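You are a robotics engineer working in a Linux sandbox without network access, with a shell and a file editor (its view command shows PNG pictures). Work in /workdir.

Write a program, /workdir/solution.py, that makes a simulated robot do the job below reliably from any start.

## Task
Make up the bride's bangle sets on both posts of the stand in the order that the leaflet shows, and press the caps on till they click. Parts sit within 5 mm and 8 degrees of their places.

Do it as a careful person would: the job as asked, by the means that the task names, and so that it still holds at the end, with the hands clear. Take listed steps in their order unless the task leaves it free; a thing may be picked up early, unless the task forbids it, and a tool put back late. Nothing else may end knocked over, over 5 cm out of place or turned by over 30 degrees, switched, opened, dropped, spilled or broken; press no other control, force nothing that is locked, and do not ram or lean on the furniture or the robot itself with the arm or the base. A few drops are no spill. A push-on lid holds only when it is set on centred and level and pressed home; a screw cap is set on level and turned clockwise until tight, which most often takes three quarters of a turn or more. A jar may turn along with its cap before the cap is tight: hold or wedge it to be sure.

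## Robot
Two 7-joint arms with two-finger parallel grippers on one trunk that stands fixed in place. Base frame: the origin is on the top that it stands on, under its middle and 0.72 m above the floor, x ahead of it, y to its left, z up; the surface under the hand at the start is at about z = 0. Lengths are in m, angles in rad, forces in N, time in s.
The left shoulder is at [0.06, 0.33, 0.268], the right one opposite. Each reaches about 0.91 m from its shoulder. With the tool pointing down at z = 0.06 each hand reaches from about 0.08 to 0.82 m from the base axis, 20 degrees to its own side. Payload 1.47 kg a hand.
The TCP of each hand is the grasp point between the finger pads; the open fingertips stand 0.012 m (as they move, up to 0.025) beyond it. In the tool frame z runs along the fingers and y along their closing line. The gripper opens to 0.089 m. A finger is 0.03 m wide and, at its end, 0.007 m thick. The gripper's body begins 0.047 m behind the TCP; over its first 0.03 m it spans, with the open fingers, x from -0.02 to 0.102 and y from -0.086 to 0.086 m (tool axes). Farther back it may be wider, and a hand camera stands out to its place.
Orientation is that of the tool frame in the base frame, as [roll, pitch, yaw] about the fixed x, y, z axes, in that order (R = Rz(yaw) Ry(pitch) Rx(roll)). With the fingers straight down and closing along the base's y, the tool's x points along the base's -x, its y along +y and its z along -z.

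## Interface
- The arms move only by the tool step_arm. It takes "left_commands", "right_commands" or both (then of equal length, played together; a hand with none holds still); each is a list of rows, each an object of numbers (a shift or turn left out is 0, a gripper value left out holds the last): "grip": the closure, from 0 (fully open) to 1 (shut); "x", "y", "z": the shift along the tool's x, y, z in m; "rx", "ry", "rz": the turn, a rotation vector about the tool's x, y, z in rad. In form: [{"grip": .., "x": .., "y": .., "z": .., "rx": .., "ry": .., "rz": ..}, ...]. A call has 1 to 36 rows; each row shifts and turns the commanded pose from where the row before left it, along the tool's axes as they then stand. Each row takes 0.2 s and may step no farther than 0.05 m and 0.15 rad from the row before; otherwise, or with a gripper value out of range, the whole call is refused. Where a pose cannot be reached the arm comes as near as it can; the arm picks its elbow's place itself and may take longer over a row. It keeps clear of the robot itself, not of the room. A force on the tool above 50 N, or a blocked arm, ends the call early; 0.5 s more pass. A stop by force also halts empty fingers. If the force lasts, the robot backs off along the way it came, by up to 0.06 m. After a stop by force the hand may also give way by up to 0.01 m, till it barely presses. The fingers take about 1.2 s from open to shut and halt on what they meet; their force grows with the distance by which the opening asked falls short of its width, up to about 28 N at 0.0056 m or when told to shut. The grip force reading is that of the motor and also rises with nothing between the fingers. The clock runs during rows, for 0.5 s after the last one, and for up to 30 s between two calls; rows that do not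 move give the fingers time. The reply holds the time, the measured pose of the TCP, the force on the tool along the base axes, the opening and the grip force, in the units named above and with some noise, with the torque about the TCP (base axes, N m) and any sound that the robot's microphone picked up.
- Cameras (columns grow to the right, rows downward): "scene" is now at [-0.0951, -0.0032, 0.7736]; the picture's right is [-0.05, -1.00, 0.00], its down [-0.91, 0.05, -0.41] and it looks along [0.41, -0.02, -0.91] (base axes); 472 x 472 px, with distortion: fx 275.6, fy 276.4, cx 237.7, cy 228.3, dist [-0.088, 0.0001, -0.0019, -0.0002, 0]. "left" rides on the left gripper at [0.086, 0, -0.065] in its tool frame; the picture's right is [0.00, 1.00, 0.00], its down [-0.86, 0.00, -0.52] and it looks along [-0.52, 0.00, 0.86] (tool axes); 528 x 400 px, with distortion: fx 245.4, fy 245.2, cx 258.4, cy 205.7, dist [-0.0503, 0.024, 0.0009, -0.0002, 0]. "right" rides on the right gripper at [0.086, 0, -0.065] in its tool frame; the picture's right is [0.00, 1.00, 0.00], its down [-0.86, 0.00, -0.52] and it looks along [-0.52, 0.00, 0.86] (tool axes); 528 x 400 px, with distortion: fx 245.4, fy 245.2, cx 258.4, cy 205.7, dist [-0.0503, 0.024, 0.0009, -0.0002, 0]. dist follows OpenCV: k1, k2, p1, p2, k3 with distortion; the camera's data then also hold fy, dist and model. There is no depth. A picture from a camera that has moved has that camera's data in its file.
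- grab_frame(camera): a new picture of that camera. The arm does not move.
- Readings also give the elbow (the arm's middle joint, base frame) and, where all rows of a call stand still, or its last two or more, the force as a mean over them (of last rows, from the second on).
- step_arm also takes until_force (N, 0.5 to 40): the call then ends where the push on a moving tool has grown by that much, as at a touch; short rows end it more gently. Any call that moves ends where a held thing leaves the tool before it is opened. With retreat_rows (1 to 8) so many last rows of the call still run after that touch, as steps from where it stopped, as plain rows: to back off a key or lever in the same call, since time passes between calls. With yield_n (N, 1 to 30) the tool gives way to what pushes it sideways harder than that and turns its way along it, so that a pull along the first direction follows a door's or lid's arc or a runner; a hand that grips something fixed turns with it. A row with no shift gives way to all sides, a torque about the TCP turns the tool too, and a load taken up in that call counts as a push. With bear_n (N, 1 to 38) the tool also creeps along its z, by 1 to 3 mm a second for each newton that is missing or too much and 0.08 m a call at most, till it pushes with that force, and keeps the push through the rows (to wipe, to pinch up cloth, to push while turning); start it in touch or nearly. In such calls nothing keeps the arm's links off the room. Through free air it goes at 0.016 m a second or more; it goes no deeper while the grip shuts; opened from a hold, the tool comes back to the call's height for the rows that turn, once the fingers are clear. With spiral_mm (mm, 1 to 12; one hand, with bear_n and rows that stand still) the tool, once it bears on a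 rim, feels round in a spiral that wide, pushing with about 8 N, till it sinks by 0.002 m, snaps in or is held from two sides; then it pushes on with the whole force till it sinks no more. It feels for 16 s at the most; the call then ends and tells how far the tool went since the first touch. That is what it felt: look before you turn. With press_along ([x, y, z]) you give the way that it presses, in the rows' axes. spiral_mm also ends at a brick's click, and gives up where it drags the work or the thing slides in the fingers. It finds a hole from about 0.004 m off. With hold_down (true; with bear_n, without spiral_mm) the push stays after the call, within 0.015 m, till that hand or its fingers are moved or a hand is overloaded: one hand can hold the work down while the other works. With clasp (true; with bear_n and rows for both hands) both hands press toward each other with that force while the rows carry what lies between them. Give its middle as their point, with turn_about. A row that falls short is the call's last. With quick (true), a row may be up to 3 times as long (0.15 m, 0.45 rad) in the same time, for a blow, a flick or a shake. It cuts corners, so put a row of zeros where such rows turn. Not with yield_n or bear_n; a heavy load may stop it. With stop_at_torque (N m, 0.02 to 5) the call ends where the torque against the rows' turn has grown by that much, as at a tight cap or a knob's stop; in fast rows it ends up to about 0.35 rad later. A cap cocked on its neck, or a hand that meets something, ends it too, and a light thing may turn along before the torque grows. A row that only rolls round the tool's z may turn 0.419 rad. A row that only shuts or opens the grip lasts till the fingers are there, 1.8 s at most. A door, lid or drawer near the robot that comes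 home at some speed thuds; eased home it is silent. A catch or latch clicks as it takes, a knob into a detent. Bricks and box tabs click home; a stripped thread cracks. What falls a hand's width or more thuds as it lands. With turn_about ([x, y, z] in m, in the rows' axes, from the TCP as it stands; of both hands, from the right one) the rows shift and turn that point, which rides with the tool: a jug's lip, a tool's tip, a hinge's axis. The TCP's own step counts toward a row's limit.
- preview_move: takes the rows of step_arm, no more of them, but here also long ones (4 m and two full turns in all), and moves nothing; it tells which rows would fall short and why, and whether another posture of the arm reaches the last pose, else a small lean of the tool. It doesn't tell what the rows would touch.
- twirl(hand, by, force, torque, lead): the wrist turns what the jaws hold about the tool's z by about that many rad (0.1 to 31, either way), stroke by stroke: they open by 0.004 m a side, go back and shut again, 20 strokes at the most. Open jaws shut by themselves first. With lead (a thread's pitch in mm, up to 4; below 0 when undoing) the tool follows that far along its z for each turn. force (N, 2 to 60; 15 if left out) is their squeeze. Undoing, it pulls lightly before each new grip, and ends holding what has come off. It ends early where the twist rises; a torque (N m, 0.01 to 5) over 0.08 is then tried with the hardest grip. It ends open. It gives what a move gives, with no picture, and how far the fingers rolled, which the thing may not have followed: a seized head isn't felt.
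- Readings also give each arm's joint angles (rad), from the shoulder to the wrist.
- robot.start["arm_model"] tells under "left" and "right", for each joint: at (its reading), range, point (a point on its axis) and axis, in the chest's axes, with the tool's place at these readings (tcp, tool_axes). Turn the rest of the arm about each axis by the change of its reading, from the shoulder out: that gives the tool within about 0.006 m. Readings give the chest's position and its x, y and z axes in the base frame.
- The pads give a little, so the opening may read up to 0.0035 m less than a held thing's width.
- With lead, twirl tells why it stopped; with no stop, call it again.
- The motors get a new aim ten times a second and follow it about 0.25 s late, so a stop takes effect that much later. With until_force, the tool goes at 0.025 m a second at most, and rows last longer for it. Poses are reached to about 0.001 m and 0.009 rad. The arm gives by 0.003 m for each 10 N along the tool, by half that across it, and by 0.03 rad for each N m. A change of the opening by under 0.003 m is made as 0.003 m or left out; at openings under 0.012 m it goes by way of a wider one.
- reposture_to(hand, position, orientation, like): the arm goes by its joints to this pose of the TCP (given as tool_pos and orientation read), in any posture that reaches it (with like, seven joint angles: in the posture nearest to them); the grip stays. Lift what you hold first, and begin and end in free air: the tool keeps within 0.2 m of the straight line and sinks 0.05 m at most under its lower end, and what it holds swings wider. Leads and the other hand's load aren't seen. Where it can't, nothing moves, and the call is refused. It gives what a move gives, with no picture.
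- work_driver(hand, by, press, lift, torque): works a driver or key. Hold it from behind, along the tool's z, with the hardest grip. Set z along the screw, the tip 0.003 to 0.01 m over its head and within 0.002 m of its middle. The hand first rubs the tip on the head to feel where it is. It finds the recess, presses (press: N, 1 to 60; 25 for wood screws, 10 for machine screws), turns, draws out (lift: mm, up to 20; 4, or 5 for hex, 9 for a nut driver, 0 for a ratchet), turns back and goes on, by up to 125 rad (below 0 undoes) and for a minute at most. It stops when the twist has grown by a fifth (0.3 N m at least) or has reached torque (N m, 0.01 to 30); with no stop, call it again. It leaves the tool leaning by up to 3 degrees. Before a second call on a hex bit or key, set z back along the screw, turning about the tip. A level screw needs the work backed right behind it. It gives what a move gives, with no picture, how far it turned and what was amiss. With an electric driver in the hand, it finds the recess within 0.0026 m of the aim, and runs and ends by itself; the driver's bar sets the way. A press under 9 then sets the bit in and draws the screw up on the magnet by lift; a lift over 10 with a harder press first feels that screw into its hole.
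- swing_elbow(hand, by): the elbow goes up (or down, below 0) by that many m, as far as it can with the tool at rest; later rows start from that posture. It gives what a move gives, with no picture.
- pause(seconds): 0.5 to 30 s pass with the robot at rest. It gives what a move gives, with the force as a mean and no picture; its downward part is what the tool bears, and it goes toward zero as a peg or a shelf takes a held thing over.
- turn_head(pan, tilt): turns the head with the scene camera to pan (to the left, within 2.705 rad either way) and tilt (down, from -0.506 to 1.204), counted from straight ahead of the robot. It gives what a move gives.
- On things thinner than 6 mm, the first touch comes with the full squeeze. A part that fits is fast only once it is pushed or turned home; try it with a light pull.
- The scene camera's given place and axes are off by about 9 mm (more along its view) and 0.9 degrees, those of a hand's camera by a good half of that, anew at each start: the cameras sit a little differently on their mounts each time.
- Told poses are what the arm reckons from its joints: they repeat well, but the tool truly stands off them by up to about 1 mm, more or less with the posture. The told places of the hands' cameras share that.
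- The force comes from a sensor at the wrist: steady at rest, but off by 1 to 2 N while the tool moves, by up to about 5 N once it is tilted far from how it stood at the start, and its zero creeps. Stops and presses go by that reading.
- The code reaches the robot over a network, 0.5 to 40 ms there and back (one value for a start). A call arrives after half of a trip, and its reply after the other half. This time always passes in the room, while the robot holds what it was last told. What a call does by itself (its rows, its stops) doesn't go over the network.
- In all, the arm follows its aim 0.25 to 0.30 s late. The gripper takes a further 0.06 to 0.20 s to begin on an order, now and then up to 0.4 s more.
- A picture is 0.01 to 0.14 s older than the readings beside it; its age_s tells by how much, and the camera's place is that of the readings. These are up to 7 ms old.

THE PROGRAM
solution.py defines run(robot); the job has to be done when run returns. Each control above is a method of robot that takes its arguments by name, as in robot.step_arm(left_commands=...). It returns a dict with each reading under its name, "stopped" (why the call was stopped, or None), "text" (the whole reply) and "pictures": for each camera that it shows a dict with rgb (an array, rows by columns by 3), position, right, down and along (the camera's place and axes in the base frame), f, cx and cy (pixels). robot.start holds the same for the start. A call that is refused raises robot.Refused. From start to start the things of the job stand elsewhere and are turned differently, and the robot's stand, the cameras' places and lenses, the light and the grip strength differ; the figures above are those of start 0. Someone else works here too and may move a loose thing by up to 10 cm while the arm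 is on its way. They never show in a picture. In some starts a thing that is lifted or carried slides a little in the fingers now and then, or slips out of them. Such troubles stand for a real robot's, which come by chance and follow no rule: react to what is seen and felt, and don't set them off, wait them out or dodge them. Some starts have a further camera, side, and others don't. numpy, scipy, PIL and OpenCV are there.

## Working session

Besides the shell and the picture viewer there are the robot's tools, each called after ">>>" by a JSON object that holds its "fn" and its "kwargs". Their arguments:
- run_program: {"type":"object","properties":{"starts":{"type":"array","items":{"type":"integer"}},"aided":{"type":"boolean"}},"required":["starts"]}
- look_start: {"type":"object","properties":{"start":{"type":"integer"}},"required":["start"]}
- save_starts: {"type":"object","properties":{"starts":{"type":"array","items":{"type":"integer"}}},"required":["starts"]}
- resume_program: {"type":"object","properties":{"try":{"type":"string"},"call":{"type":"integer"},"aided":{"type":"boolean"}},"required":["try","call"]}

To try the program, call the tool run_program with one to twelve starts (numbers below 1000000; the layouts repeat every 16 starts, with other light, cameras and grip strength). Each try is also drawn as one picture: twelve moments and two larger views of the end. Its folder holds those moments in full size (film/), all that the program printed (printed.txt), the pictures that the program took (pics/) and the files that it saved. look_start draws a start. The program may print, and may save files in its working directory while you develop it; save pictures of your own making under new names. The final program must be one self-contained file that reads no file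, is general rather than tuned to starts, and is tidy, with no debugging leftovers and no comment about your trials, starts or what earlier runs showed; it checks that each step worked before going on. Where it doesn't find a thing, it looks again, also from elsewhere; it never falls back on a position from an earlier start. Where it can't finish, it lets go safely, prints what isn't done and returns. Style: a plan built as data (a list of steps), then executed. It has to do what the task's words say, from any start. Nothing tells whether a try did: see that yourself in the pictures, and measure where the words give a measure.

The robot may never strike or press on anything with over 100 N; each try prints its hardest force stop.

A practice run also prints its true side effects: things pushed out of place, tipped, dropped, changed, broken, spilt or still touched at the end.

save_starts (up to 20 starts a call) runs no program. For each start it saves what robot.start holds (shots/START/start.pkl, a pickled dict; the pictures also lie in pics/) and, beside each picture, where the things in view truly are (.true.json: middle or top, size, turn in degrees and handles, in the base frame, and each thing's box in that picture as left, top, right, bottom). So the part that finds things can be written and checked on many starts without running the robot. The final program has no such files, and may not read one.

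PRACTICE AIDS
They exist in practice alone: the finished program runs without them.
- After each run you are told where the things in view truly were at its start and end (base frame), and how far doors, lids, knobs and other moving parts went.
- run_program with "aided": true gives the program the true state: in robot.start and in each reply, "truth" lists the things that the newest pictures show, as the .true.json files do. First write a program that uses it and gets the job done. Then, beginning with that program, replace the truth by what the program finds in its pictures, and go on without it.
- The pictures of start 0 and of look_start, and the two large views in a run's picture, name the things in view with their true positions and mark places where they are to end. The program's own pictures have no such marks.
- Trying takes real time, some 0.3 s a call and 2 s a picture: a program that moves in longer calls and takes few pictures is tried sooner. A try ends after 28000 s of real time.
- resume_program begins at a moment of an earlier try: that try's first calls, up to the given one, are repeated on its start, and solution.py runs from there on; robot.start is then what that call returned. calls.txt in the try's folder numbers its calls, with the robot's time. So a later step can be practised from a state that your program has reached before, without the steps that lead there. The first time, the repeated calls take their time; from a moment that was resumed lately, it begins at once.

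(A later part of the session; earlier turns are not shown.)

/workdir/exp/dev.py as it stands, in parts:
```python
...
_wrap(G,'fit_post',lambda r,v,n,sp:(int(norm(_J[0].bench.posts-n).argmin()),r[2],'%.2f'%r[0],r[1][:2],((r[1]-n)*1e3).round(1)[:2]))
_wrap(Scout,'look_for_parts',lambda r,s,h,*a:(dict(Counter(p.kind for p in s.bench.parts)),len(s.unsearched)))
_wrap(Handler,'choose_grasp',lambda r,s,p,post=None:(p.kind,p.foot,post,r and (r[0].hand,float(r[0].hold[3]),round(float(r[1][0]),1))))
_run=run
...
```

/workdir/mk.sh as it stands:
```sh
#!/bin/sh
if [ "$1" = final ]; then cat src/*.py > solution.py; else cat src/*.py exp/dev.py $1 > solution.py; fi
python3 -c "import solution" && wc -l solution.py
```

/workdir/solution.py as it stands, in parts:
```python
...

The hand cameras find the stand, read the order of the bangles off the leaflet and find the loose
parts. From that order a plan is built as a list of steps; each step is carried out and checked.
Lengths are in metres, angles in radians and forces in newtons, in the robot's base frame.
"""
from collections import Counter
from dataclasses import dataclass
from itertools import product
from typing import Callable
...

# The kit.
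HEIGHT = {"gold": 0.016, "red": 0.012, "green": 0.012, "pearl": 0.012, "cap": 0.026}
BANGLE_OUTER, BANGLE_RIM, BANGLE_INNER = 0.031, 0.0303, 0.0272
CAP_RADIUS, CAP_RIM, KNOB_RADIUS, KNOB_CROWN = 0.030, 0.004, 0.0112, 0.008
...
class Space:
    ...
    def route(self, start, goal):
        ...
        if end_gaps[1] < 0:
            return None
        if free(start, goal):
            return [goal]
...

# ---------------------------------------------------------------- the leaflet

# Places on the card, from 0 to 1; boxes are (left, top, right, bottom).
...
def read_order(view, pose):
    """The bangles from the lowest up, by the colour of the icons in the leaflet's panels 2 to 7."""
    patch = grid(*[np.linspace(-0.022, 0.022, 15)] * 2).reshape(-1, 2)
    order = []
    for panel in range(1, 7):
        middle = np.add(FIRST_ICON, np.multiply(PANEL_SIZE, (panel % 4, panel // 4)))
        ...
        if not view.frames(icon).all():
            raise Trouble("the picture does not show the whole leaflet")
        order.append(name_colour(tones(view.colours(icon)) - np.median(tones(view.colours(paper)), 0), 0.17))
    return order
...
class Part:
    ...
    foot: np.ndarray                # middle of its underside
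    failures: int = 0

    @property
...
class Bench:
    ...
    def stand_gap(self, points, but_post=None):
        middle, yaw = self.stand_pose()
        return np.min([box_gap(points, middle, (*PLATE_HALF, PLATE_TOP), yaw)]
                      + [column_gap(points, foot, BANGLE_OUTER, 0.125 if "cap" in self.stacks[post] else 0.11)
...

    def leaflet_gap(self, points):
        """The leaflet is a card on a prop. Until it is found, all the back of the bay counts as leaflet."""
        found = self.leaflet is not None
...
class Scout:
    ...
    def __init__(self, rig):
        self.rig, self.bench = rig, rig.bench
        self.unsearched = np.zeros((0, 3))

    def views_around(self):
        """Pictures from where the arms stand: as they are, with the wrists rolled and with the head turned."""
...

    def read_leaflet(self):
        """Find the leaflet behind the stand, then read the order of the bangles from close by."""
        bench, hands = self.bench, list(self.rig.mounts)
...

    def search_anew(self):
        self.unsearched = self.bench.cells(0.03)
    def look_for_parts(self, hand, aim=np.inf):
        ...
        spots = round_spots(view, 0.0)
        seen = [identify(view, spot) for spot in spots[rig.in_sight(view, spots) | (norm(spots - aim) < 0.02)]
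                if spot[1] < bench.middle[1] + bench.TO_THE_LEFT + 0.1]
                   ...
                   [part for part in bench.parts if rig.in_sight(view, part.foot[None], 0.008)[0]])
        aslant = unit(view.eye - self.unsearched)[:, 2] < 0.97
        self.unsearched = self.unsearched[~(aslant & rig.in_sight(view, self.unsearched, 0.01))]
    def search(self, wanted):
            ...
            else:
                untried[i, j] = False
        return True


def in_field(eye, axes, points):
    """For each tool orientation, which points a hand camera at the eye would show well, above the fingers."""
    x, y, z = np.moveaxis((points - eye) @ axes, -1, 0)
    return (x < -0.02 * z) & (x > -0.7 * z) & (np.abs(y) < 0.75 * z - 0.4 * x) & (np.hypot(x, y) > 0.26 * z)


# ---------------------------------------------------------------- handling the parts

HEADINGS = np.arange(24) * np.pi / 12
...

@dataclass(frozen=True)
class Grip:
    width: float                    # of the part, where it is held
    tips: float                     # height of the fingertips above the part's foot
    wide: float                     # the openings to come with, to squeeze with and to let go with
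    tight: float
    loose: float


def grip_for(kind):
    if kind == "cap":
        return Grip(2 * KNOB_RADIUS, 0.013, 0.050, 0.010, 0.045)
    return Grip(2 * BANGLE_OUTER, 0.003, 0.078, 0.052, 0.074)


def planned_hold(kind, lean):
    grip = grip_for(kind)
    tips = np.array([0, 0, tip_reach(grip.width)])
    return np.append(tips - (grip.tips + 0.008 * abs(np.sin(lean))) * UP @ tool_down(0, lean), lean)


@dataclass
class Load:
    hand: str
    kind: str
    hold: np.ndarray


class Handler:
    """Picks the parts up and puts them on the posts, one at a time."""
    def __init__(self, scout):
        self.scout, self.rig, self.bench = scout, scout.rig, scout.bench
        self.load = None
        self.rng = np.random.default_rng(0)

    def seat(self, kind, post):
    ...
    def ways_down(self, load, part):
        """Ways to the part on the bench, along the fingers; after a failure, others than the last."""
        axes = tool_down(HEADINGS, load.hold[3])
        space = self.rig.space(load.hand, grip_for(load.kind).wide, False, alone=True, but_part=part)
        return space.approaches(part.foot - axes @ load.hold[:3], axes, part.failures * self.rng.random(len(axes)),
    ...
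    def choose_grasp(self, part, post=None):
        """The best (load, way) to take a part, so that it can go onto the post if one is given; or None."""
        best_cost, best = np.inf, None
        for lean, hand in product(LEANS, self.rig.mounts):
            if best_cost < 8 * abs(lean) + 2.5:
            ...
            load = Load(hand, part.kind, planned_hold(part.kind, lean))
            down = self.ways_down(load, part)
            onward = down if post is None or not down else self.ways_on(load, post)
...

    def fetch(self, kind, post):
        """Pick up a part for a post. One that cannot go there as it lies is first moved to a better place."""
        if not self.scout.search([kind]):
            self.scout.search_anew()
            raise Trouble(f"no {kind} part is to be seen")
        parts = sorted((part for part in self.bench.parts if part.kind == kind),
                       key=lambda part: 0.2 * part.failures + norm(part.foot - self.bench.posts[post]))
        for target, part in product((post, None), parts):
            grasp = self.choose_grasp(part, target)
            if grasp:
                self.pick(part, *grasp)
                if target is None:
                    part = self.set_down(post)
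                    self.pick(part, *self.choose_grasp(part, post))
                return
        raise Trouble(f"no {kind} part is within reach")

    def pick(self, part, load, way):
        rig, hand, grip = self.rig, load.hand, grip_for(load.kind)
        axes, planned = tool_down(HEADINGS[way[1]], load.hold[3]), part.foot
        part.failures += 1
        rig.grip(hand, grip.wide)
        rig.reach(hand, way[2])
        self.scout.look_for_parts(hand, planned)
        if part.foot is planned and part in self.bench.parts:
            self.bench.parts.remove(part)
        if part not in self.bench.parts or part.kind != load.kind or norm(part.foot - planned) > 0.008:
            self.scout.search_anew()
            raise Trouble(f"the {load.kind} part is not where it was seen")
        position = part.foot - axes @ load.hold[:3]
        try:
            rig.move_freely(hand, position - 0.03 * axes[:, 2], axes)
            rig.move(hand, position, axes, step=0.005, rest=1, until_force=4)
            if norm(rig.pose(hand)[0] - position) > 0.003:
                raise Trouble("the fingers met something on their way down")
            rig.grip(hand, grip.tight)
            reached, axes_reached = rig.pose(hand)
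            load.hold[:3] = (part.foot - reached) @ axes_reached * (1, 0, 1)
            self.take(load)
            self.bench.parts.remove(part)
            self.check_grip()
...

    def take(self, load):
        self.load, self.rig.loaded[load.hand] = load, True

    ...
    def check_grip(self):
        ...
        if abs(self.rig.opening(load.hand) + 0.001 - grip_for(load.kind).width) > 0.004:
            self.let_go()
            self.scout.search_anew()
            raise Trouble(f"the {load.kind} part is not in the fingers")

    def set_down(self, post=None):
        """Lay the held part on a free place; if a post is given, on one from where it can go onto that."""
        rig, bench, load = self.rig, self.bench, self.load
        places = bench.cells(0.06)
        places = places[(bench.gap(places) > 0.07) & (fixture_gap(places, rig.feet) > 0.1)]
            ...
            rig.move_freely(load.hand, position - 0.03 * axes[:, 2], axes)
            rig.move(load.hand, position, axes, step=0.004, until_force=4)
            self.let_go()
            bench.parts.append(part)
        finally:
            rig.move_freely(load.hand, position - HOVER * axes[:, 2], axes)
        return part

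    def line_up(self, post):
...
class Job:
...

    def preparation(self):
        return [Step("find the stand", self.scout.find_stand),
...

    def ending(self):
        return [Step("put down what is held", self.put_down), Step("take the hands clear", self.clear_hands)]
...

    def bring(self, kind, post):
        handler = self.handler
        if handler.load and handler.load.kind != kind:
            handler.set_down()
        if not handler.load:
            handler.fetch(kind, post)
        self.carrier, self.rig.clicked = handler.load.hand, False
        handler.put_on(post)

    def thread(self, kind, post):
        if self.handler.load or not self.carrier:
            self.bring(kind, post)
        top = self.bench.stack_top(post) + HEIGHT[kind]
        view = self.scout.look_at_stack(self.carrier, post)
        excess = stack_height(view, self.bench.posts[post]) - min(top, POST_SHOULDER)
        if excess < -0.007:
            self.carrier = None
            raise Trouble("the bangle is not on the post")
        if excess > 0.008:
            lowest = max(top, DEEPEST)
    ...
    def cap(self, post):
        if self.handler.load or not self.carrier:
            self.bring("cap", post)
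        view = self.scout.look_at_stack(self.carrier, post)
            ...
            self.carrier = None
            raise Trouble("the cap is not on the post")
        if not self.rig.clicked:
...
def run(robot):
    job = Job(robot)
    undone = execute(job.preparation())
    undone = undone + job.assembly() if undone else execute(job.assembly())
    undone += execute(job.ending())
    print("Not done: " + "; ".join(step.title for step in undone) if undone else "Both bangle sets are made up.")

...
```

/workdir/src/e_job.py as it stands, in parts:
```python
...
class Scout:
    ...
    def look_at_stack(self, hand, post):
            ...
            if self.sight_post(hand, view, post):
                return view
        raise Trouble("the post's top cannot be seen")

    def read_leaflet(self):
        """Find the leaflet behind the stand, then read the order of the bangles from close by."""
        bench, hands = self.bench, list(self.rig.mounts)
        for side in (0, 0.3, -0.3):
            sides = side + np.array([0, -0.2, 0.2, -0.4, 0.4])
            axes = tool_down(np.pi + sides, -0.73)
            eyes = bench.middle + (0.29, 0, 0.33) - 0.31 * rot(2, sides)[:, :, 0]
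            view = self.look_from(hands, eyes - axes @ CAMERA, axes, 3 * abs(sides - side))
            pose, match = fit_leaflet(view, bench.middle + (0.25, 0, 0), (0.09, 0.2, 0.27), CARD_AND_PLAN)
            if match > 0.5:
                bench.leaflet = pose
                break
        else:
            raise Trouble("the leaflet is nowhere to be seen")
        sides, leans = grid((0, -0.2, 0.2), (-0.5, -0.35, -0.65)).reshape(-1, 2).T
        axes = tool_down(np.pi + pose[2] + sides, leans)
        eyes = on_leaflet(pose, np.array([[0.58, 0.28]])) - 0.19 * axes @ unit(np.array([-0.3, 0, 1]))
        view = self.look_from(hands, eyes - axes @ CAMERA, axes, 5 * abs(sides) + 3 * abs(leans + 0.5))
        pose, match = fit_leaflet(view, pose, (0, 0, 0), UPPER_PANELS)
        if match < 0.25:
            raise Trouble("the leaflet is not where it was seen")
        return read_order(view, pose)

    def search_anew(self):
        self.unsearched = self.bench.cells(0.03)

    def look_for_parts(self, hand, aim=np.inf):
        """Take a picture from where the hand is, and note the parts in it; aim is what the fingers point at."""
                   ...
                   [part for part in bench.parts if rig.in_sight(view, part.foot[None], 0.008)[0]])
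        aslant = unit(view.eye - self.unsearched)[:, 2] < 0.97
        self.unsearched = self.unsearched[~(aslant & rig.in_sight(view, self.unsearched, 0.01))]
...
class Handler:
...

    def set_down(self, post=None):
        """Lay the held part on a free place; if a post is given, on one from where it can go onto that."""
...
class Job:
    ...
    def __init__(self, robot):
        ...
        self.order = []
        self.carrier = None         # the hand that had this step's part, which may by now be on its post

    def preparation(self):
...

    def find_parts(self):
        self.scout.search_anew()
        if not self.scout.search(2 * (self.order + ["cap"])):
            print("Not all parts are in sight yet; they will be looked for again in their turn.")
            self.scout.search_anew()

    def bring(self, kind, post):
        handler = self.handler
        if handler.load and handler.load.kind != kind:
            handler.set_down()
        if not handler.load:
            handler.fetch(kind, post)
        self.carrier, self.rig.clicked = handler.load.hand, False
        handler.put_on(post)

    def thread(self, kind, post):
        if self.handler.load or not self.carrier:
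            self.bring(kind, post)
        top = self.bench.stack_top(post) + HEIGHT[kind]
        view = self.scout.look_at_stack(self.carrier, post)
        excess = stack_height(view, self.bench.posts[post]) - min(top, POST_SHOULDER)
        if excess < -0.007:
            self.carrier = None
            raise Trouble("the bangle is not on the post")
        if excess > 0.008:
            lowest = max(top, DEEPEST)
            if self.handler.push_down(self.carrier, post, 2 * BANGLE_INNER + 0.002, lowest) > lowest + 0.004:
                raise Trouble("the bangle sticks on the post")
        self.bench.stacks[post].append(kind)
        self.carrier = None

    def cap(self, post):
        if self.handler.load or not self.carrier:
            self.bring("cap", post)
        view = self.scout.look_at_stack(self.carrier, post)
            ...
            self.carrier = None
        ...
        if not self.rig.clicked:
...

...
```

```bash
cd /workdir && cp -r src src_014b && cat > p1.py <<'E'
from ed import *
A,B,C,D,J=[f'src/{n}.py' for n in('a_head','b_arm','c_see','d_rig','e_job')]
sub(A,'''The hand cameras find the stand, read the order of the bangles off the leaflet and find the loose
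parts. From that order a plan is built as a list of steps; each step is carried out and checked.
''','''The plan is a list of steps, each of which is carried out and checked: the hand cameras find the stand,
read the order of the bangles off the leaflet and find the loose parts; then the parts go on one by one.
''')
sub(A,'from dataclasses import dataclass\n','from contextlib import suppress\nfrom dataclasses import dataclass, field\n')
sub(A,'# The kit.\n','# The kit.\nLAYERS = 6\n')
sub(C,'for panel in range(1, 7):','for panel in range(1, 1 + LAYERS):')
sub(C,'''# ---------------------------------------------------------------- the leaflet
''','''def fit_stray(views, kind, place, posts):
    """The part near a place that rests on something or hangs on a post's top, by several views; or None."""
    def foot_and_tilt(poses):
        tilts = spin(np.insert(poses[..., 3:], 2, 0, -1))
        return poses[..., :3] - HEIGHT[kind] / 2 * tilts[..., 2], tilts

    def score(poses, coarse):
        feet, tilts = foot_and_tilt(poses)
        return np.mean([rim_match(view, kind, feet, tilts[..., 2], 1.5 if coarse else 0.8) for view in views], 0)

    # A pose is the part's middle and its turns about x and y.
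    guesses = [np.append(at_height(spot, 0.02), (0, 0)) for view in views for spot in round_spots(view, 0.012)
               if norm(spot - place) < 0.17]
    out = spokes(UP)
    for post, (aside, z, tilt) in product(posts, ((0.0135, 0.093, 0.9), (0.007, 0.101, 0.35))):
        hanging = np.hstack([post + aside * out + z * UP, tilt * np.cross(UP, out)[:, :2]])
        guesses.append(hanging[score(hanging, True).argmax()])
    best_match, best = 0.44, None
    for guess in guesses:
        pose, match = climb(score, guess, (.006, .006, .008, .4, .4), (.002, .002, .004, .2, .2))
        if match < best_match - 0.05:
            continue
        pose, match = climb(score, pose, (.002, .002, .004, .35, .35), (.001, .001, .002, .07, .07))
        foot, tilt = foot_and_tilt(pose)
        highest = foot[2] + BANGLE_INNER * norm(tilt[:2, 2])
        on_post = norm((posts - foot)[:, :2]).min() < 0.02 and (kind == "cap" or highest < POST_SHOULDER - 0.003)
        colours = [bangle_colour(view, foot, tilt[:, 2], view.white()) for view in views]
        if match > best_match and foot[2] > 0.004 and not on_post and kind in colours + ["cap"]:
            best_match, best = match, Part(Counter({kind: 1}), foot, tilt)
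    return best


# ---------------------------------------------------------------- the leaflet
''')
sub(D,'''    failures: int = 0
''','''    tilt: np.ndarray = field(default_factory=lambda: np.eye(3))
    failures: int = 0
''')
between(D,'        return np.min([box_gap(points, middle, (*PLATE_HALF','\n    def leaflet_gap','''        gaps = [box_gap(points, middle, (*PLATE_HALF, PLATE_TOP - SAFE_GAP), yaw)]
        for post in {0, 1} - {but_post}:
            top = 0.125 if "cap" in self.stacks[post] else self.stack_top(post) - SAFE_GAP
            gaps += [column_gap(points, self.posts[post], POST_RADIUS, 0.11),
                     column_gap(points, self.posts[post], BANGLE_OUTER, top)]
        return np.min(gaps, 0)
''')
between(J,'    def read_leaflet(self):\n        """Find','    def search_anew','''    def find_leaflet(self):
        """Look for the leaflet behind the stand, from several sides if need be."""
        bench = self.bench
        for side in (0, 0.3, -0.3):
            sides = side + np.array([0, -0.2, 0.2, -0.4, 0.4])
            axes = tool_down(np.pi + sides, -0.73)
            eyes = bench.middle + (0.29, 0, 0.33) - 0.31 * rot(2, sides)[:, :, 0]
            view = self.look_from(self.rig.mounts, eyes - axes @ CAMERA, axes, 3 * abs(sides - side))
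            pose, match = fit_leaflet(view, bench.middle + (0.25, 0, 0), (0.09, 0.2, 0.27), CARD_AND_PLAN)
            if match > 0.5:
                bench.leaflet = pose
                return
        raise Trouble("the leaflet is nowhere to be seen")

    def read_leaflet(self):
        """The order of the bangles, once two pictures from close by agree on it."""
        self.find_leaflet()
        leaflet, readings = self.bench.leaflet, []
        sides, leans = grid((0, -0.2, 0.2), (-0.5, -0.35, -0.65)).reshape(-1, 2).T
        axes = tool_down(np.pi + leaflet[2] + sides, leans)
        for distance, side in ((0.19, 0), (0.21, 0), (0.21, -0.2), (0.21, 0.2), (0.24, 0)):
            eyes = on_leaflet(leaflet, np.array([[0.58, 0.28]])) - distance * axes @ unit(np.array([-0.3, 0, 1]))
            awkward = 5 * abs(sides - side) + 3 * abs(leans + 0.5)
            view = self.look_from(self.rig.mounts, eyes - axes @ CAMERA, axes, awkward)
            pose, match = fit_leaflet(view, leaflet, (0, 0, 0), UPPER_PANELS)
            order = read_order(view, pose) if match > 0.25 else None
            if order and order in readings:
                return order
            readings.append(order)
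        raise Trouble("the leaflet cannot be read")

''')
sub(C,'''            raise Trouble("the picture does not show the whole leaflet")
''','''            return None
''')
sub(C,"""by the colour of the icons in the leaflet's panels 2 to 7.""","""by the colour of the icons in panels 2 to 7; None unless all show.""")
sub(J,'''        self.unsearched = np.zeros((0, 3))
''','''        self.unsearched = np.zeros((0, 3))
        self.doubtful = []          # round spots that did not look like a part lying flat
''')
between(J,'        seen = [identify(view, spot) for','        aslant =','''        spots = spots[(rig.in_sight(view, spots) | (norm(spots - aim) < 0.02))
                      & (spots[:, 1] < bench.middle[1] + bench.TO_THE_LEFT + 0.1)]
        seen = [identify(view, spot) for spot in spots]
        self.doubtful += [spot for spot, part in zip(spots, seen)
                          if not part and all(norm(spot - other) > 0.05 for other in self.doubtful)]
        bench.note([part for part in seen if part],
                   [part for part in bench.parts if rig.in_sight(view, part.foot[None], 0.008)[0]])
''')
sub(J,'''                untried[i, j] = False
        return True
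''','''                untried[i, j] = False
        return True

    def find_stray(self, kind, place):
        """A part near a place that does not lie flat on the bench, by pictures from three sides; or None."""
        views, turns = [], np.linspace(-1.2, 1.2, 9)
        for side in (0.4, 2.5, 4.6):
            axes, eye = tool_down(side + turns), place + 0.1 * rot(2, side)[:, 0] + 0.3 * UP
            with suppress(Trouble):
                views.append(self.look_from(self.rig.mounts, eye - axes @ CAMERA, axes, 2 * abs(turns)))
        return fit_stray(views, kind, place, self.bench.posts) if len(views) > 1 else None
''')
between(J,'@dataclass(frozen=True)\nclass Grip','class Handler','''@dataclass(frozen=True)
class Grip:
    width: float                    # of the part, where it is held
    aside: float                    # of the part's middle from the TCP, along the closing line
    tips: float                     # height of the fingertips above the part's foot
    wide: float                     # the openings to come with, to squeeze with and to let go with
    tight: float
    loose: float

    def hold(self, lean):
        tips = np.array([0, self.aside, tip_reach(self.width)])
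        return np.append(tips - (self.tips + 0.008 * abs(np.sin(lean))) * UP @ tool_down(0, lean), lean)


BY_KNOB = Grip(2 * KNOB_RADIUS, 0.0, 0.013, 0.050, 0.010, 0.045)
ACROSS = Grip(2 * BANGLE_OUTER, 0.0, 0.003, 0.078, 0.052, 0.074)
BY_WALL = [Grip(0.007, aside, 0.003, 0.028, 0.0, 0.028) for aside in (-0.027, 0.027)]     # out of a tight place


@dataclass
class Load:
    hand: str
    kind: str
    grip: Grip
    hold: np.ndarray


''')
sub(J,'''        self.load = None
        self.rng''','''        self.load = None
        self.lost = None            # the kind of a part that has gone astray
        self.rng''')
sub(J,'''        """Ways to the part on the bench, along the fingers; after a failure, others than the last."""
        axes = tool_down(HEADINGS, load.hold[3])''','''        """Ways to a loose part, along the fingers; after a failure, others than the last."""
        axes = part.tilt @ tool_down(HEADINGS, load.hold[3])''')
between(J,'        best_cost, best = np.inf, None\n','            down = self.ways_down','''        grips = [BY_KNOB] if part.kind == "cap" else [ACROSS] + (BY_WALL if post is None else [])
        best_cost, best = np.inf, None
        for lean, hand, grip in product(LEANS, self.rig.mounts, grips):
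            if best_cost < 8 * abs(lean) + 2.5:
                break
            load = Load(hand, part.kind, grip, grip.hold(lean))
''')
between(J,'    def fetch(self','    def take(self','''    def fetch(self, kind, post):
        """Pick up a part for a post. One that cannot go there as it lies is first moved to a better place."""
        scout = self.scout
        if not scout.search([kind]):
            scout.search_anew()
            if not (scout.doubtful and self.rescue(kind, scout.doubtful.pop(), post)):
                raise Trouble(f"no {kind} part is to be seen")
        for _ in range(2):
            parts = sorted((part for part in self.bench.parts if part.kind == kind),
                           key=lambda part: 0.2 * part.failures + norm(part.foot - self.bench.posts[post]))
            for part in parts:
                grasp = self.choose_grasp(part, post)
                if grasp:
                    return self.pick(part, *grasp)
            if not any(self.relocate(part, post) for part in parts):
                break
        raise Trouble(f"no {kind} part is within reach")

    def rescue(self, kind, place, post):
        """Lay out a part that rests on something near a place; returns whether there was one."""
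        stray = self.scout.find_stray(kind, place)
        if stray and not self.relocate(stray, post):
            raise Trouble(f"the {kind} part has come to rest out of reach")
        self.lost = None
        return stray is not None

    def relocate(self, part, post):
        """Move a part to a place from where it can go onto the post; returns whether it was within reach."""
        grasp = self.choose_grasp(part)
        if grasp:
            self.pick(part, *grasp)
            self.set_down(post)
        return grasp is not None

    def look_again(self, part, load):
        """Make sure, from right above it, that a part on the bench is what and where it was thought to be."""
        planned = part.foot
        self.scout.look_for_parts(load.hand, planned)
        if part.foot is planned and part in self.bench.parts:
            self.bench.parts.remove(part)
        if part not in self.bench.parts or part.kind != load.kind or norm(part.foot - planned) > 0.008:
            self.scout.search_anew()
            raise Trouble(f"the {load.kind} part is not where it was seen")

    def pick(self, part, load, way):
        rig, hand, on_bench = self.rig, load.hand, part in self.bench.parts
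        axes = part.tilt @ tool_down(HEADINGS[way[1]], load.hold[3])
        part.failures += 1
        rig.grip(hand, load.grip.wide)
        rig.reach(hand, way[2])
        if on_bench:
            self.look_again(part, load)
        position = part.foot - axes @ load.hold[:3]
        try:
            rig.move_freely(hand, position - 0.03 * axes[:, 2], axes)
            rig.move(hand, position, axes, step=0.005, rest=1, until_force=4)
            if norm(rig.pose(hand)[0] - position) > 0.003:
                raise Trouble("the fingers met something on their way down")
            rig.grip(hand, load.grip.tight)
            reached, axes_reached = rig.pose(hand)
            load.hold[[0, 2]] = (part.foot - reached) @ axes_reached[:, [0, 2]]
            self.take(load)
            if on_bench:
                self.bench.parts.remove(part)
            else:
                rig.rise(hand, reached[2] + 0.025)
            self.check_grip()
        finally:
            rig.move_freely(hand, position - HOVER * axes[:, 2], axes)

''')
sub(J,'self.load, self.rig.loaded[load.hand] = load, True','self.load, self.lost, self.rig.loaded[load.hand] = load, None, True')
sub(J,'grip_for(load.kind)','load.grip',0)
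sub(J,'''            self.let_go()
            self.scout.search_anew()
            raise Trouble(f"the {load.kind} part is not in the fingers")
''','''            self.let_go()
            self.miss(load.kind, "in the fingers")

    def miss(self, kind, where):
        self.lost = kind
        self.scout.search_anew()
        raise Trouble(f"the {kind} part is not {where}")
''')
sub(J,'''            rig.move_freely(load.hand, position - HOVER * axes[:, 2], axes)
        return part
''','''            rig.move_freely(load.hand, position - HOVER * axes[:, 2], axes)
''')
sub(J,'''            rig.move(load.hand, position, axes, step=0.004, until_force=4)
            self.let_go()
''','''            rig.move(load.hand, position, axes, step=0.004, until_force=4)
            self.check_grip()
            self.let_go()
''')
between(J,'    def preparation(self)','    def ending','''    def plan(self):
        posts = list(enumerate(("right", "left")))
        return [Step("find the stand", self.scout.find_stand),
                Step("calibrate the hand cameras", self.scout.calibrate_cameras),
                Step("read the leaflet", self.read_leaflet),
                Step("find the parts", self.find_parts),
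                *(Step(f"thread bangle {layer + 1} onto the {side} post", self.thread, (layer, post), tries=10)
                  for layer in range(LAYERS) for post, side in posts),
                *(Step(f"press a cap onto the {side} post", self.cap, (post,), tries=10) for post, side in posts)]

''')
between(J,'    def bring(self','        top = self.bench.stack_top(post) + HEIGHT','''    def bring(self, kind, post):
        """Put a part on the post, unless an earlier try of this step may have left it there."""
        handler = self.handler
        if handler.lost and handler.rescue(handler.lost, self.bench.posts.mean(0), post):
            self.carrier = None
        if self.carrier and not handler.load:
            return
        self.carrier = None
        if handler.load and (handler.load.kind != kind or handler.load.grip in BY_WALL):
            handler.set_down()
        if not handler.load:
            handler.fetch(kind, post)
        self.carrier, self.rig.clicked = handler.load.hand, False
        handler.put_on(post)

    def thread(self, layer, post):
        kind = self.order[layer]
        self.bring(kind, post)
''')
sub(J,'''            raise Trouble("the bangle is not on the post")''','''            self.handler.miss(kind, "on the post")''')
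sub(J,'''        if self.handler.load or not self.carrier:
            self.bring("cap", post)''','''        self.bring("cap", post)''')
sub(J,'''            raise Trouble("the cap is not on the post")''','''            self.handler.miss("cap", "on the post")''')
between(J,'    undone = execute(job.preparation())','    print("Not done','    undone = execute(job.plan()) + execute(job.ending())\n')
E
python3 p1.py && ./mk.sh && python3 -m pyflakes solution.py 2>/dev/null | head; cat plan_test.py | head -40
```

```text
1610 solution.py
from ds import *
import json,sys,time,glob
from multiprocessing import Pool
lib(globals())
def things(n):
    T=[]
    for m in (n,n+16):
      for f in glob.glob(f'shots/{m}/pics/*.true.json'):
        j=json.load(open(f)); j=j if isinstance(j,list) else j.get('things',j)
        T+=j
    P=[]
    for t in T:
        if t['name'] in('kara bangle','lac bangle','pearl bangle','post cap') and all(norm(p.foot[:2]-t['centre'][:2])>.02 for p in P):
            P.append(Part(Counter({dict(k='gold',l='red',p='pearl')[t['name'][0]] if 'cap' not in t['name'] else 'cap':1}),at_height(t['centre'],0)))
    lf=[t for t in T if t['name']=='leaflet' and abs(t['centre'][1]-stand(n)[1])<.3]
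    return P,(np.array([lf[0]['centre'][0]-.097,lf[0]['centre'][1],np.radians(lf[0]['yaw']+90)]) if lf else stand(n)+(.24,0,0))
EXTRA={2:[(.096,-.432)],6:[(.095,-.436)],11:[(.126,.513)]}
def one(n):
    class R: start=pickle.load(open(f'shots/{n}/start.pkl','rb'))
    job=Job(R); rig=job.rig; b=job.bench; H=job.handler; rig.state=dict(rig.state)
    b.middle=stand(n); b.posts=b.middle+np.array([[0,-.058,0],[0,.058,0]]); b.parts,b.leaflet=things(n)
    for e in EXTRA.get(n,[]):
        if all(norm(p.foot[:2]-e)>.02 for p in b.parts): b.parts.append(Part(Counter(red=1),at_height(e,0)))
    rig.mounts=dict.fromkeys(['right'] if n in(7,9,15) else HANDS,0); out=[]; N=[0]
    def setq(h,q):
        N[0]+=1; rig.state[h+'_joint angles']=q; (p,),(A,)=rig.arms[h].tool(q[None]); rig.state[h+'_tool_pos']=p; rig.state[h+'_orientation']=Rotation.from_matrix(A).as_euler('xyz')
    rig.reposture=setq; rig.rows=lambda *a,**k:None; rig.look=lambda h:None; job.scout.sight_post=lambda *a:True
    t0=time.time(); k0=len(b.parts)
    for k,p in enumerate(list(b.parts)):
        post=k%2
        for t in range(8):
            g=H.choose_grasp(p,post)
            if not g: out.append(f'NOGRASP {p.kind} {p.foot[:2]} relay={bool(H.choose_grasp(p))}'); break
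            load,way=g; h=load.hand; p.failures+=1; st='pick'
            try:
                rig.loaded[h]=False; rig.state[h+'_grip_width']=grip_for(p.kind).wide; rig.reach(h,way[2])
                g2=rig.space(h,but_part=p).gap(way[2]).min()
                if way[0]>2 or abs(load.hold[3])>.3 or g2<.003: out.append(f'({p.foot[0]:.2f},{p.foot[1]:.2f}) {h[0]} {load.hold[3]} c{way[0]:.1f} g{g2*1e3:.0f}'+(str(way[2][[0,-1]]) if way[0]>3 else ''))
                rig.loaded[h]=True; rig.state[h+'_grip_width']=grip_for(p.kind).width; st='carry'
                w=H.ways_on(load,post)[0]; rig.reach(h,w[2]); rig.loaded[h]=False; st='look'; job.scout.look_at_stack(h,post); b.parts.remove(p); break
```

```bash
cd /workdir && cat > p2.py <<'E'
from ed import *
A,B,C,D,J=[f'src/{n}.py' for n in('a_head','b_arm','c_see','d_rig','e_job')]
sub(J,'''        self.unsearched = np.zeros((0, 3))
''','')
between(J,'    def search_anew','    def look_for_parts','')
between(J,'        aslant = unit(view.eye - self.unsearched)','    def find_stray','''        return view

    def search(self, wanted):
        """Look over the bench, where most of it is unsearched first, till the wanted parts are all found."""
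        rig, bench = self.rig, self.bench
        unsearched, eyes, axes = bench.cells(0.03), bench.cells(0.11) + 0.36 * UP, tool_down(HEADINGS[::3])
        untried = np.ones((len(eyes), len(axes)), bool) & (bench.gap(eyes) > 0.05)[:, None]
        gains = None
        while Counter(wanted) - Counter(part.kind for part in bench.parts):
            if gains is None:
                gains = np.array([(in_field(eye, axes, unsearched) & rig.unblocked(eye, unsearched, 0.012)).sum(1)
                                  for eye in eyes])
            gains = gains * untried
            if gains.max() < 1:
                return False
            best = np.argsort(-gains, axis=None)[:min(16, np.count_nonzero(gains))]
            i, j = np.unravel_index(best, gains.shape)
            way = rig.best_way(rig.mounts, eyes[i] - axes[j] @ CAMERA, axes[j], -4 * gains[i, j] / gains.max())
            if way:
                hand, k, track = way
                untried[i[k], j[k]], gains = False, None
                rig.reach(hand, track)
                view = self.look_for_parts(hand)
                aslant = unit(view.eye - unsearched)[:, 2] < 0.97
                unsearched = unsearched[~(aslant & rig.in_sight(view, unsearched, 0.01))]
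            else:
                untried[i, j] = False
        return True

''')
sub(J,'''        self.lost = None            # the kind of a part that has gone astray
''','''        self.carrier = None         # the hand that took this step's part, till that is back on the bench
        self.rescues = 0
''')
sub(J,'''        if not scout.search([kind]):
            scout.search_anew()
            if not (scout.doubtful and self.rescue(kind, scout.doubtful.pop(), post)):
                raise Trouble(f"no {kind} part is to be seen")
''','''        if not (scout.search([kind]) or any(self.rescue(kind, spot, post) for spot in scout.doubtful[:-4:-1])):
            raise Trouble(f"no {kind} part is to be seen")
''')
sub(J,'''        if stray and not self.relocate(stray, post):
            raise Trouble(f"the {kind} part has come to rest out of reach")
        self.lost = None
''','''        if stray:
            stray.failures = self.rescues
            self.rescues += 1
            if not self.relocate(stray, post):
                raise Trouble(f"the {kind} part has come to rest out of reach")
''')
sub(J,'''    def fetch(self, kind, post):
''','''    def bring(self, kind, post):
        if self.load and (self.load.kind != kind or self.load.grip in BY_WALL):
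            self.set_down()
        if not self.load:
            self.carrier = None
            self.fetch(kind, post)
        self.rig.clicked = False
        self.put_on(post)

    def fetch(self, kind, post):
''')
sub(J,'''            self.scout.search_anew()
            raise Trouble(f"the {load.kind} part is not where''','''            raise Trouble(f"the {load.kind} part is not where''')
sub(J,'''            if on_bench:
                self.bench.parts.remove(part)
            else:
                rig.rise(hand, reached[2] + 0.025)
            self.check_grip()
''','''            self.bench.parts = [other for other in self.bench.parts if other is not part]
            self.check_grip()
            if not on_bench:
                rig.rise(hand, reached[2] + 0.025)
''')
sub(J,'self.load, self.lost, self.rig.loaded[load.hand] = load, None, True','self.load, self.carrier, self.rig.loaded[load.hand] = load, load.hand, True')
between(J,'            self.miss(load.kind, "in the fingers")','    def set_down','''            raise Trouble(f"the {load.kind} part is not in the fingers")

''')
sub(J,'''        self.carrier = None         # the hand that had this step's part, which may by now be on its post
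''','')
between(J,'    def find_parts(self)','    def put_down','''    def find_parts(self):
        if not self.scout.search(2 * (self.order + ["cap"])):
            print("Not all parts are in sight yet; they will be looked for again in their turn.")

    def thread(self, layer, post):
        self.add(self.order[layer], post, self.bangle_is_on)

    def cap(self, post):
        self.add("cap", post, self.cap_is_on)

    def add(self, kind, post, is_on):
        """Put a part on a post. One that left the fingers in an earlier try is first looked for at the stand."""
        handler = self.handler
        astray = handler.carrier and not handler.load
        if not astray or handler.rescue(kind, self.bench.posts.mean(0), post) or not is_on(post):
            handler.bring(kind, post)
            if not is_on(post):
                raise Trouble(f"the {kind} part is not on the post")
        self.bench.stacks[post].append(kind)
        handler.carrier = None

    def bangle_is_on(self, post):
        """Whether the next bangle is on the post; one that has caught on its way down is pushed on."""
        bench, hand = self.bench, self.handler.carrier
        top = bench.stack_top(post) + HEIGHT[self.order[len(bench.stacks[post])]]
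        view = self.scout.look_at_stack(hand, post)
        excess = stack_height(view, bench.posts[post]) - min(top, POST_SHOULDER)
        if excess > 0.008:
            lowest = max(top, DEEPEST)
            if self.handler.push_down(hand, post, 2 * BANGLE_INNER + 0.002, lowest) > lowest + 0.004:
                raise Trouble("the bangle sticks on the post")
        return excess > -0.007

    def cap_is_on(self, post):
        """Whether a cap is on the post; one that has not clicked yet is pressed till it does."""
        hand = self.handler.carrier
        view = self.scout.look_at_stack(hand, post)
        if fit_post(view, self.bench.posts[post], 0.003)[2] != "cap":
            return False
        if not self.rig.clicked:
            self.handler.push_down(hand, post, 0.0, POST_TOP + HEIGHT["cap"], till_click=True)
        if not self.rig.clicked:
            raise Trouble("the cap has not clicked")
        return True

''')
sub('exp/dev.py',',len(s.unsearched))',',len(s.doubtful))')
sub('plan_test.py','grip_for(p.kind)','load.grip',0)
E
python3 p2.py && grep -n "search_anew\|\.lost\|miss(" src/*.py; cat > exp/drops.py <<'E'

_lu=Handler.line_up; _seen=set(); _rng=[]
def _line_up(H,post):
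    rig,b,load=H.rig,H.bench,H.load; h=load.hand; key=(post,len(b.stacks[post]))
    if not _rng: _rng.append(np.random.default_rng(int(abs(rig.mounts['right'][0])*1e7)))
    if key not in _seen:
        _seen.add(key)
        if _rng[0].random()<.6:
            f=_rng[0].choice([0,0.1,.25,.4,.65,.75,.85,.9])
            rig.reach(h,H.ways_on(load,post)[0][2]); p=rig.pose(h)[0]; d=(b.posts[post]-H.held_pose()[0])*(1,1,0)
            rig.move(h,p+f*d); rig.grip(h,load.grip.loose); rig.rise(h,.2); rig.grip(h,load.grip.tight)
            rig.look(h)
            _log('DROP',load.kind,key,f,[(t['name'],(np.array(t['centre'])-b.posts.mean(0)).round(3).tolist(),t['tilt']) for t in _shots[-1]['truth'] or [] if ('bangle' in t['name'] or 'cap' in t['name']) and 'stand' not in t['name'] and (3<t['tilt']<177 or t['centre'][2]>.015 and norm((b.posts-t['centre'])[:,:2]).min()>.005 or 'cap' in t['name'] and t['tilt']>3)])
    return _lu(H,post)
Handler.line_up=_line_up
E
cat >> exp/dev.py <<'E'
_wrap(G,'fit_stray',lambda r,v,k,p,P:(k,len(v),r and ((r.foot+HEIGHT[k]/2*r.tilt[:,2]-P.mean(0)).round(3),round(np.degrees(np.arccos(r.tilt[2,2]))))))
E
sed -i "s/r and (r\[0\].hand,/r and (r[0].hand,r[0].grip.aside,/" exp/dev.py; ./mk.sh exp/drops.py
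```

```text
1619 solution.py
```

>>> {"fn": "run_program", "kwargs": {"starts": [8,12,9], "aided": true}}

```text
start 8: the program ran to its end; ended at 1322 s after 785 calls; force stops 0; side effects: none; picture: runs/016_start8/film.png
truly, at the start (base frame, m): kara bangle middle [0.246, 0.222, 0.008], turned 40.0 degrees; kara bangle middle [0.205, -0.602, 0.008], turned -18.0 degrees; lac bangle middle [0.404, -0.155, 0.006], turned 63.0 degrees; lac bangle middle [0.169, 0.075, 0.006], turned -91.0 degrees; lac bangle middle [0.259, -0.332, 0.006], turned 125.0 degrees; lac bangle middle [0.37, 0.345, 0.006], turned -35.0 degrees; pearl bangle middle [0.443, -0.525, 0.006], turned -67.0 degrees; pearl bangle middle [0.381, 0.02, 0.006], turned -178.0 degrees; lac bangle middle [0.259, -0.47, 0.006], turned -100.0 degrees; lac bangle middle [0.268, 0.322, 0.006], turned 162.0 degrees; kara bangle middle [0.095, -0.078, 0.008], turned -14.0 degrees; kara bangle middle [0.473, -0.425, 0.008], turned 135.0 degrees; post cap middle [0.367, 0.117, 0.013], turned -162.0 degrees; post cap middle [0.397, -0.255, 0.013], turned 41.0 degrees; leaflet middle [0.609, -0.114, 0.133], turned -96.0 degrees; bridal bangle stand middle [0.275, -0.115, 0.057], turned -90.0 degrees
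truly, at the end (base frame, m): kara bangle middle [0.274, -0.058, 0.028], turned 0.0 degrees; kara bangle middle [0.275, -0.174, 0.092], turned 27.0 degrees; lac bangle middle [0.275, -0.174, 0.078], turned -178.0 degrees; lac bangle middle [0.275, -0.173, 0.042], turned -134.0 degrees; lac bangle middle [0.275, -0.173, 0.054], turned 156.0 degrees; lac bangle middle [0.276, -0.057, 0.054], turned -65.0 degrees; pearl bangle middle [0.275, -0.058, 0.066], turned 14.0 degrees; pearl bangle middle [0.275, -0.172, 0.066], turned 107.0 degrees; lac bangle middle [0.275, -0.057, 0.078], turned -18.0 degrees; lac bangle middle [0.274, -0.057, 0.042], turned 160.0 degrees; kara bangle middle [0.275, -0.173, 0.028], turned -17.0 degrees; kara bangle middle [0.274, -0.057, 0.092], turned -83.0 degrees; post cap middle [0.367, 0.117, 0.013], turned -162.0 degrees; post cap middle [0.172, -0.174, 0.013], turned 122.0 degrees; bridal bangle stand middle [0.275, -0.115, 0.057], turned -90.0 degrees; candle middle [0.445, 0.445, 0.039], turned 180.0 degrees
The leaflet shows, from the bottom up: gold, red, green, pearl, red, gold
thread bangle 2 onto the right post: the red part is not in the fingers
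thread bangle 2 onto the left post: the red part is not in the fingers
thread bangle 2 onto the left post: no clear route for the left arm
thread bangle 4 onto the right post: the pearl part is not in the fingers
thread bangle 4 onto the left post: the pearl part is not in the fingers
thread bangle 4 onto the left post: no clear route for the right arm
thread bangle 4 onto the left post: no clear route for the right arm
thread bangle 4 onto the left post: no clear route for the left arm
thread bangle 5 onto the left post: the red part is not in the fingers
thread bangle 6 onto the right post: the gold part is not in the fingers
thread bangle 6 onto the left post: the gold part is not in the fingers
press a cap onto the right post: the cap part is not in the fingers
press a cap onto the right post: stopped in row 1 (left hand): the held thing left the tool; the commanded pose is now the measured one
press a cap onto the right post: the cap part is not in the fingers
press a cap onto the right post: the cap part is not in the fingers
press a cap onto the right post: the cap part is not in the fingers
press a cap onto the right post: the cap part is not in the fingers
press a cap onto the right post: the cap part is not in the fingers
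press a cap onto the right post: the cap part is not in the fingers
press a cap onto the right post: the cap part is not in the fingers
press a cap onto the right post: the cap part is not in the fingers
Not done: press a cap onto the right post; press a cap onto the left post

start 12: the program ran to its end; ended at 1528 s after 973 calls; force stops 0; side effects: none; picture: runs/016_start12/film.png
truly, at the start (base frame, m): kara bangle middle [0.018, 0.196, 0.008], turned 144.0 degrees; kara bangle middle [0.252, -0.282, 0.008], turned -158.0 degrees; lac bangle middle [0.385, -0.274, 0.006], turned -156.0 degrees; lac bangle middle [0.401, -0.127, 0.006], turned 146.0 degrees; lac bangle middle [0.427, -0.395, 0.006], turned 174.0 degrees; lac bangle middle [0.367, 0.24, 0.006], turned 142.0 degrees; pearl bangle middle [0.11, 0.003, 0.006], turned 31.0 degrees; lac bangle middle [0.161, 0.093, 0.006], turned 89.0 degrees; kara bangle middle [0.254, 0.162, 0.008], turned -91.0 degrees; kara bangle middle [0.223, -0.393, 0.008], turned -108.0 degrees; post cap middle [0.395, 0.144, 0.013], turned 12.0 degrees; post cap middle [0.405, -0.532, 0.013], turned 3.0 degrees; bridal bangle stand middle [0.275, -0.115, 0.057], turned -90.0 degrees; leaflet middle [0.6, -0.122, 0.133], turned -90.0 degrees; candle middle [0.385, 0.445, 0.039], turned 180.0 degrees; candle middle [0.445, 0.445, 0.039], turned 180.0 degrees
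truly, at the end (base frame, m): kara bangle middle [0.018, 0.196, 0.008], turned 144.0 degrees; kara bangle middle [0.278, -0.174, 0.028], turned -125.0 degrees; lac bangle middle [0.277, -0.174, 0.042], turned -133.0 degrees; lac bangle middle [0.276, -0.058, 0.042], turned 74.0 degrees; lac bangle middle [0.277, -0.056, 0.054], turned 8.0 degrees; lac bangle middle [0.277, -0.174, 0.054], turned 112.0 degrees; pearl bangle middle [0.277, -0.057, 0.066], turned 70.0 degrees; pearl bangle middle [0.277, -0.172, 0.066], turned 56.0 degrees; lac bangle middle [0.131, -0.069, 0.031], turned 152.0 degrees; lac bangle middle [0.279, -0.173, 0.078], turned 166.0 degrees; kara bangle middle [0.276, -0.058, 0.028], turned -47.0 degrees; kara bangle middle [0.223, -0.393, 0.008], turned -108.0 degrees; post cap middle [0.395, 0.144, 0.013], turned 12.0 degrees; post cap middle [0.405, -0.532, 0.013], turned 3.0 degrees; bridal bangle stand middle [0.277, -0.115, 0.057], turned -89.0 degrees; candle ferrule middle [0.215, 0.44, 0.017], turned 180.0 degrees
The leaflet shows, from the bottom up: gold, red, green, pearl, red, gold
thread bangle 1 onto the left post: the gold part is not in the fingers
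thread bangle 2 onto the right post: the red part is not in the fingers
thread bangle 2 onto the left post: the red part is not in the fingers
thread bangle 2 onto the left post: the red part is not where it was seen
thread bangle 3 onto the right post: the green part is not in the fingers
thread bangle 3 onto the left post: the green part is not in the fingers
thread bangle 5 onto the right post: the red part is not in the fingers
thread bangle 5 onto the left post: the red part is not in the fingers
thread bangle 5 onto the left post: the red part is not in the fingers
thread bangle 5 onto the left post: the red part is not in the fingers
thread bangle 5 onto the left post: the red part is not where it was seen
thread bangle 5 onto the left post: the red part is not in the fingers
thread bangle 5 onto the left post: the red part is not where it was seen
thread bangle 5 onto the left post: stopped in row 1 (right hand): the held thing left the tool; the commanded pose is now the measured one
thread bangle 5 onto the left post: the red part is not in the fingers
thread bangle 5 onto the left post: the red part is not in the fingers
thread bangle 5 onto the left post: the red part is not where it was seen
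Not done: thread bangle 5 onto the left post; thread bangle 6 onto the right post; thread bangle 6 onto the left post; press a cap onto the right post; press a cap onto t

start 9: the program ran to its end; ended at 1024 s after 680 calls; force stops 0; side effects: none; picture: runs/016_start9/film.png
truly, at the start (base frame, m): kara bangle middle [0.229, -0.317, 0.008], turned -50.0 degrees; kara bangle middle [0.171, -0.577, 0.008], turned 97.0 degrees; lac bangle middle [0.109, -0.846, 0.006], turned 32.0 degrees; lac bangle middle [0.34, -0.113, 0.006], turned 24.0 degrees; lac bangle middle [0.251, -0.677, 0.006], turned 168.0 degrees; lac bangle middle [0.106, -0.225, 0.006], turned 48.0 degrees; pearl bangle middle [0.06, -0.629, 0.006], turned 133.0 degrees; pearl bangle middle [0.355, -0.212, 0.006], turned 159.0 degrees; lac bangle middle [0.264, -0.956, 0.006], turned 166.0 degrees; lac bangle middle [0.141, -0.069, 0.006], turned 96.0 degrees; kara bangle middle [0.385, -0.402, 0.008], turned -80.0 degrees; kara bangle middle [0.41, -0.644, 0.008], turned -56.0 degrees; post cap middle [0.156, -0.457, 0.013], turned -42.0 degrees; post cap middle [0.342, -0.773, 0.013], turned 101.0 degrees; candle middle [0.385, 0.045, 0.039], turned -180.0 degrees; candle middle [0.445, 0.045, 0.039], turned -180.0 degrees
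truly, at the end (base frame, m): kara bangle middle [0.275, -0.457, 0.028], turned -97.0 degrees; kara bangle middle [0.275, -0.574, 0.028], turned -170.0 degrees; lac bangle middle [0.274, -0.573, 0.042], turned -6.0 degrees; lac bangle middle [0.275, -0.455, 0.042], turned 112.0 degrees; lac bangle middle [0.275, -0.573, 0.054], turned -97.0 degrees; lac bangle middle [0.275, -0.456, 0.054], turned -115.0 degrees; pearl bangle middle [0.275, -0.573, 0.066], turned -137.0 degrees; pearl bangle middle [0.276, -0.458, 0.066], turned 85.0 degrees; lac bangle middle [0.275, -0.574, 0.078], turned -119.0 degrees; lac bangle middle [0.275, -0.458, 0.078], turned -153.0 degrees; kara bangle middle [0.277, -0.458, 0.092], turned -118.0 degrees; kara bangle middle [0.275, -0.572, 0.092], turned -70.0 degrees; post cap middle [0.275, -0.573, 0.116], turned -13.0 degrees; post cap middle [0.275, -0.457, 0.116], turned 179.0 degrees; bridal bangle stand middle [0.275, -0.515, 0.057], turned -90.0 degrees; leaflet middle [0.614, -0.578, 0.133], turned -93.0 degrees
The leaflet shows, from the bottom up: gold, red, green, pearl, red, gold
thread bangle 1 onto the left post: the gold part is not in the fingers
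thread bangle 2 onto the right post: the red part is not in the fingers
thread bangle 2 onto the left post: the red part is not in the fingers
thread bangle 2 onto the left post: no clear route for the right arm
thread bangle 3 onto the right post: the green part is not in the fingers
thread bangle 3 onto the left post: the green part is not in the fingers
thread bangle 5 onto the right post: the red part is not in the fingers
thread bangle 5 onto the right post: the fingers met something on their way down
thread bangle 5 onto the right post: the fingers met something on their way down
thread bangle 5 onto the right post: the fingers met something on their way down
thread bangle 5 onto the right post: the red part is not where it was seen
thread bangle 5 onto the left post: the red part is not in the fingers
press a cap onto the right post: the cap part is not in the fingers
press a cap onto the left post: the cap part is not in the fingers
Both bangle sets are made up.
```

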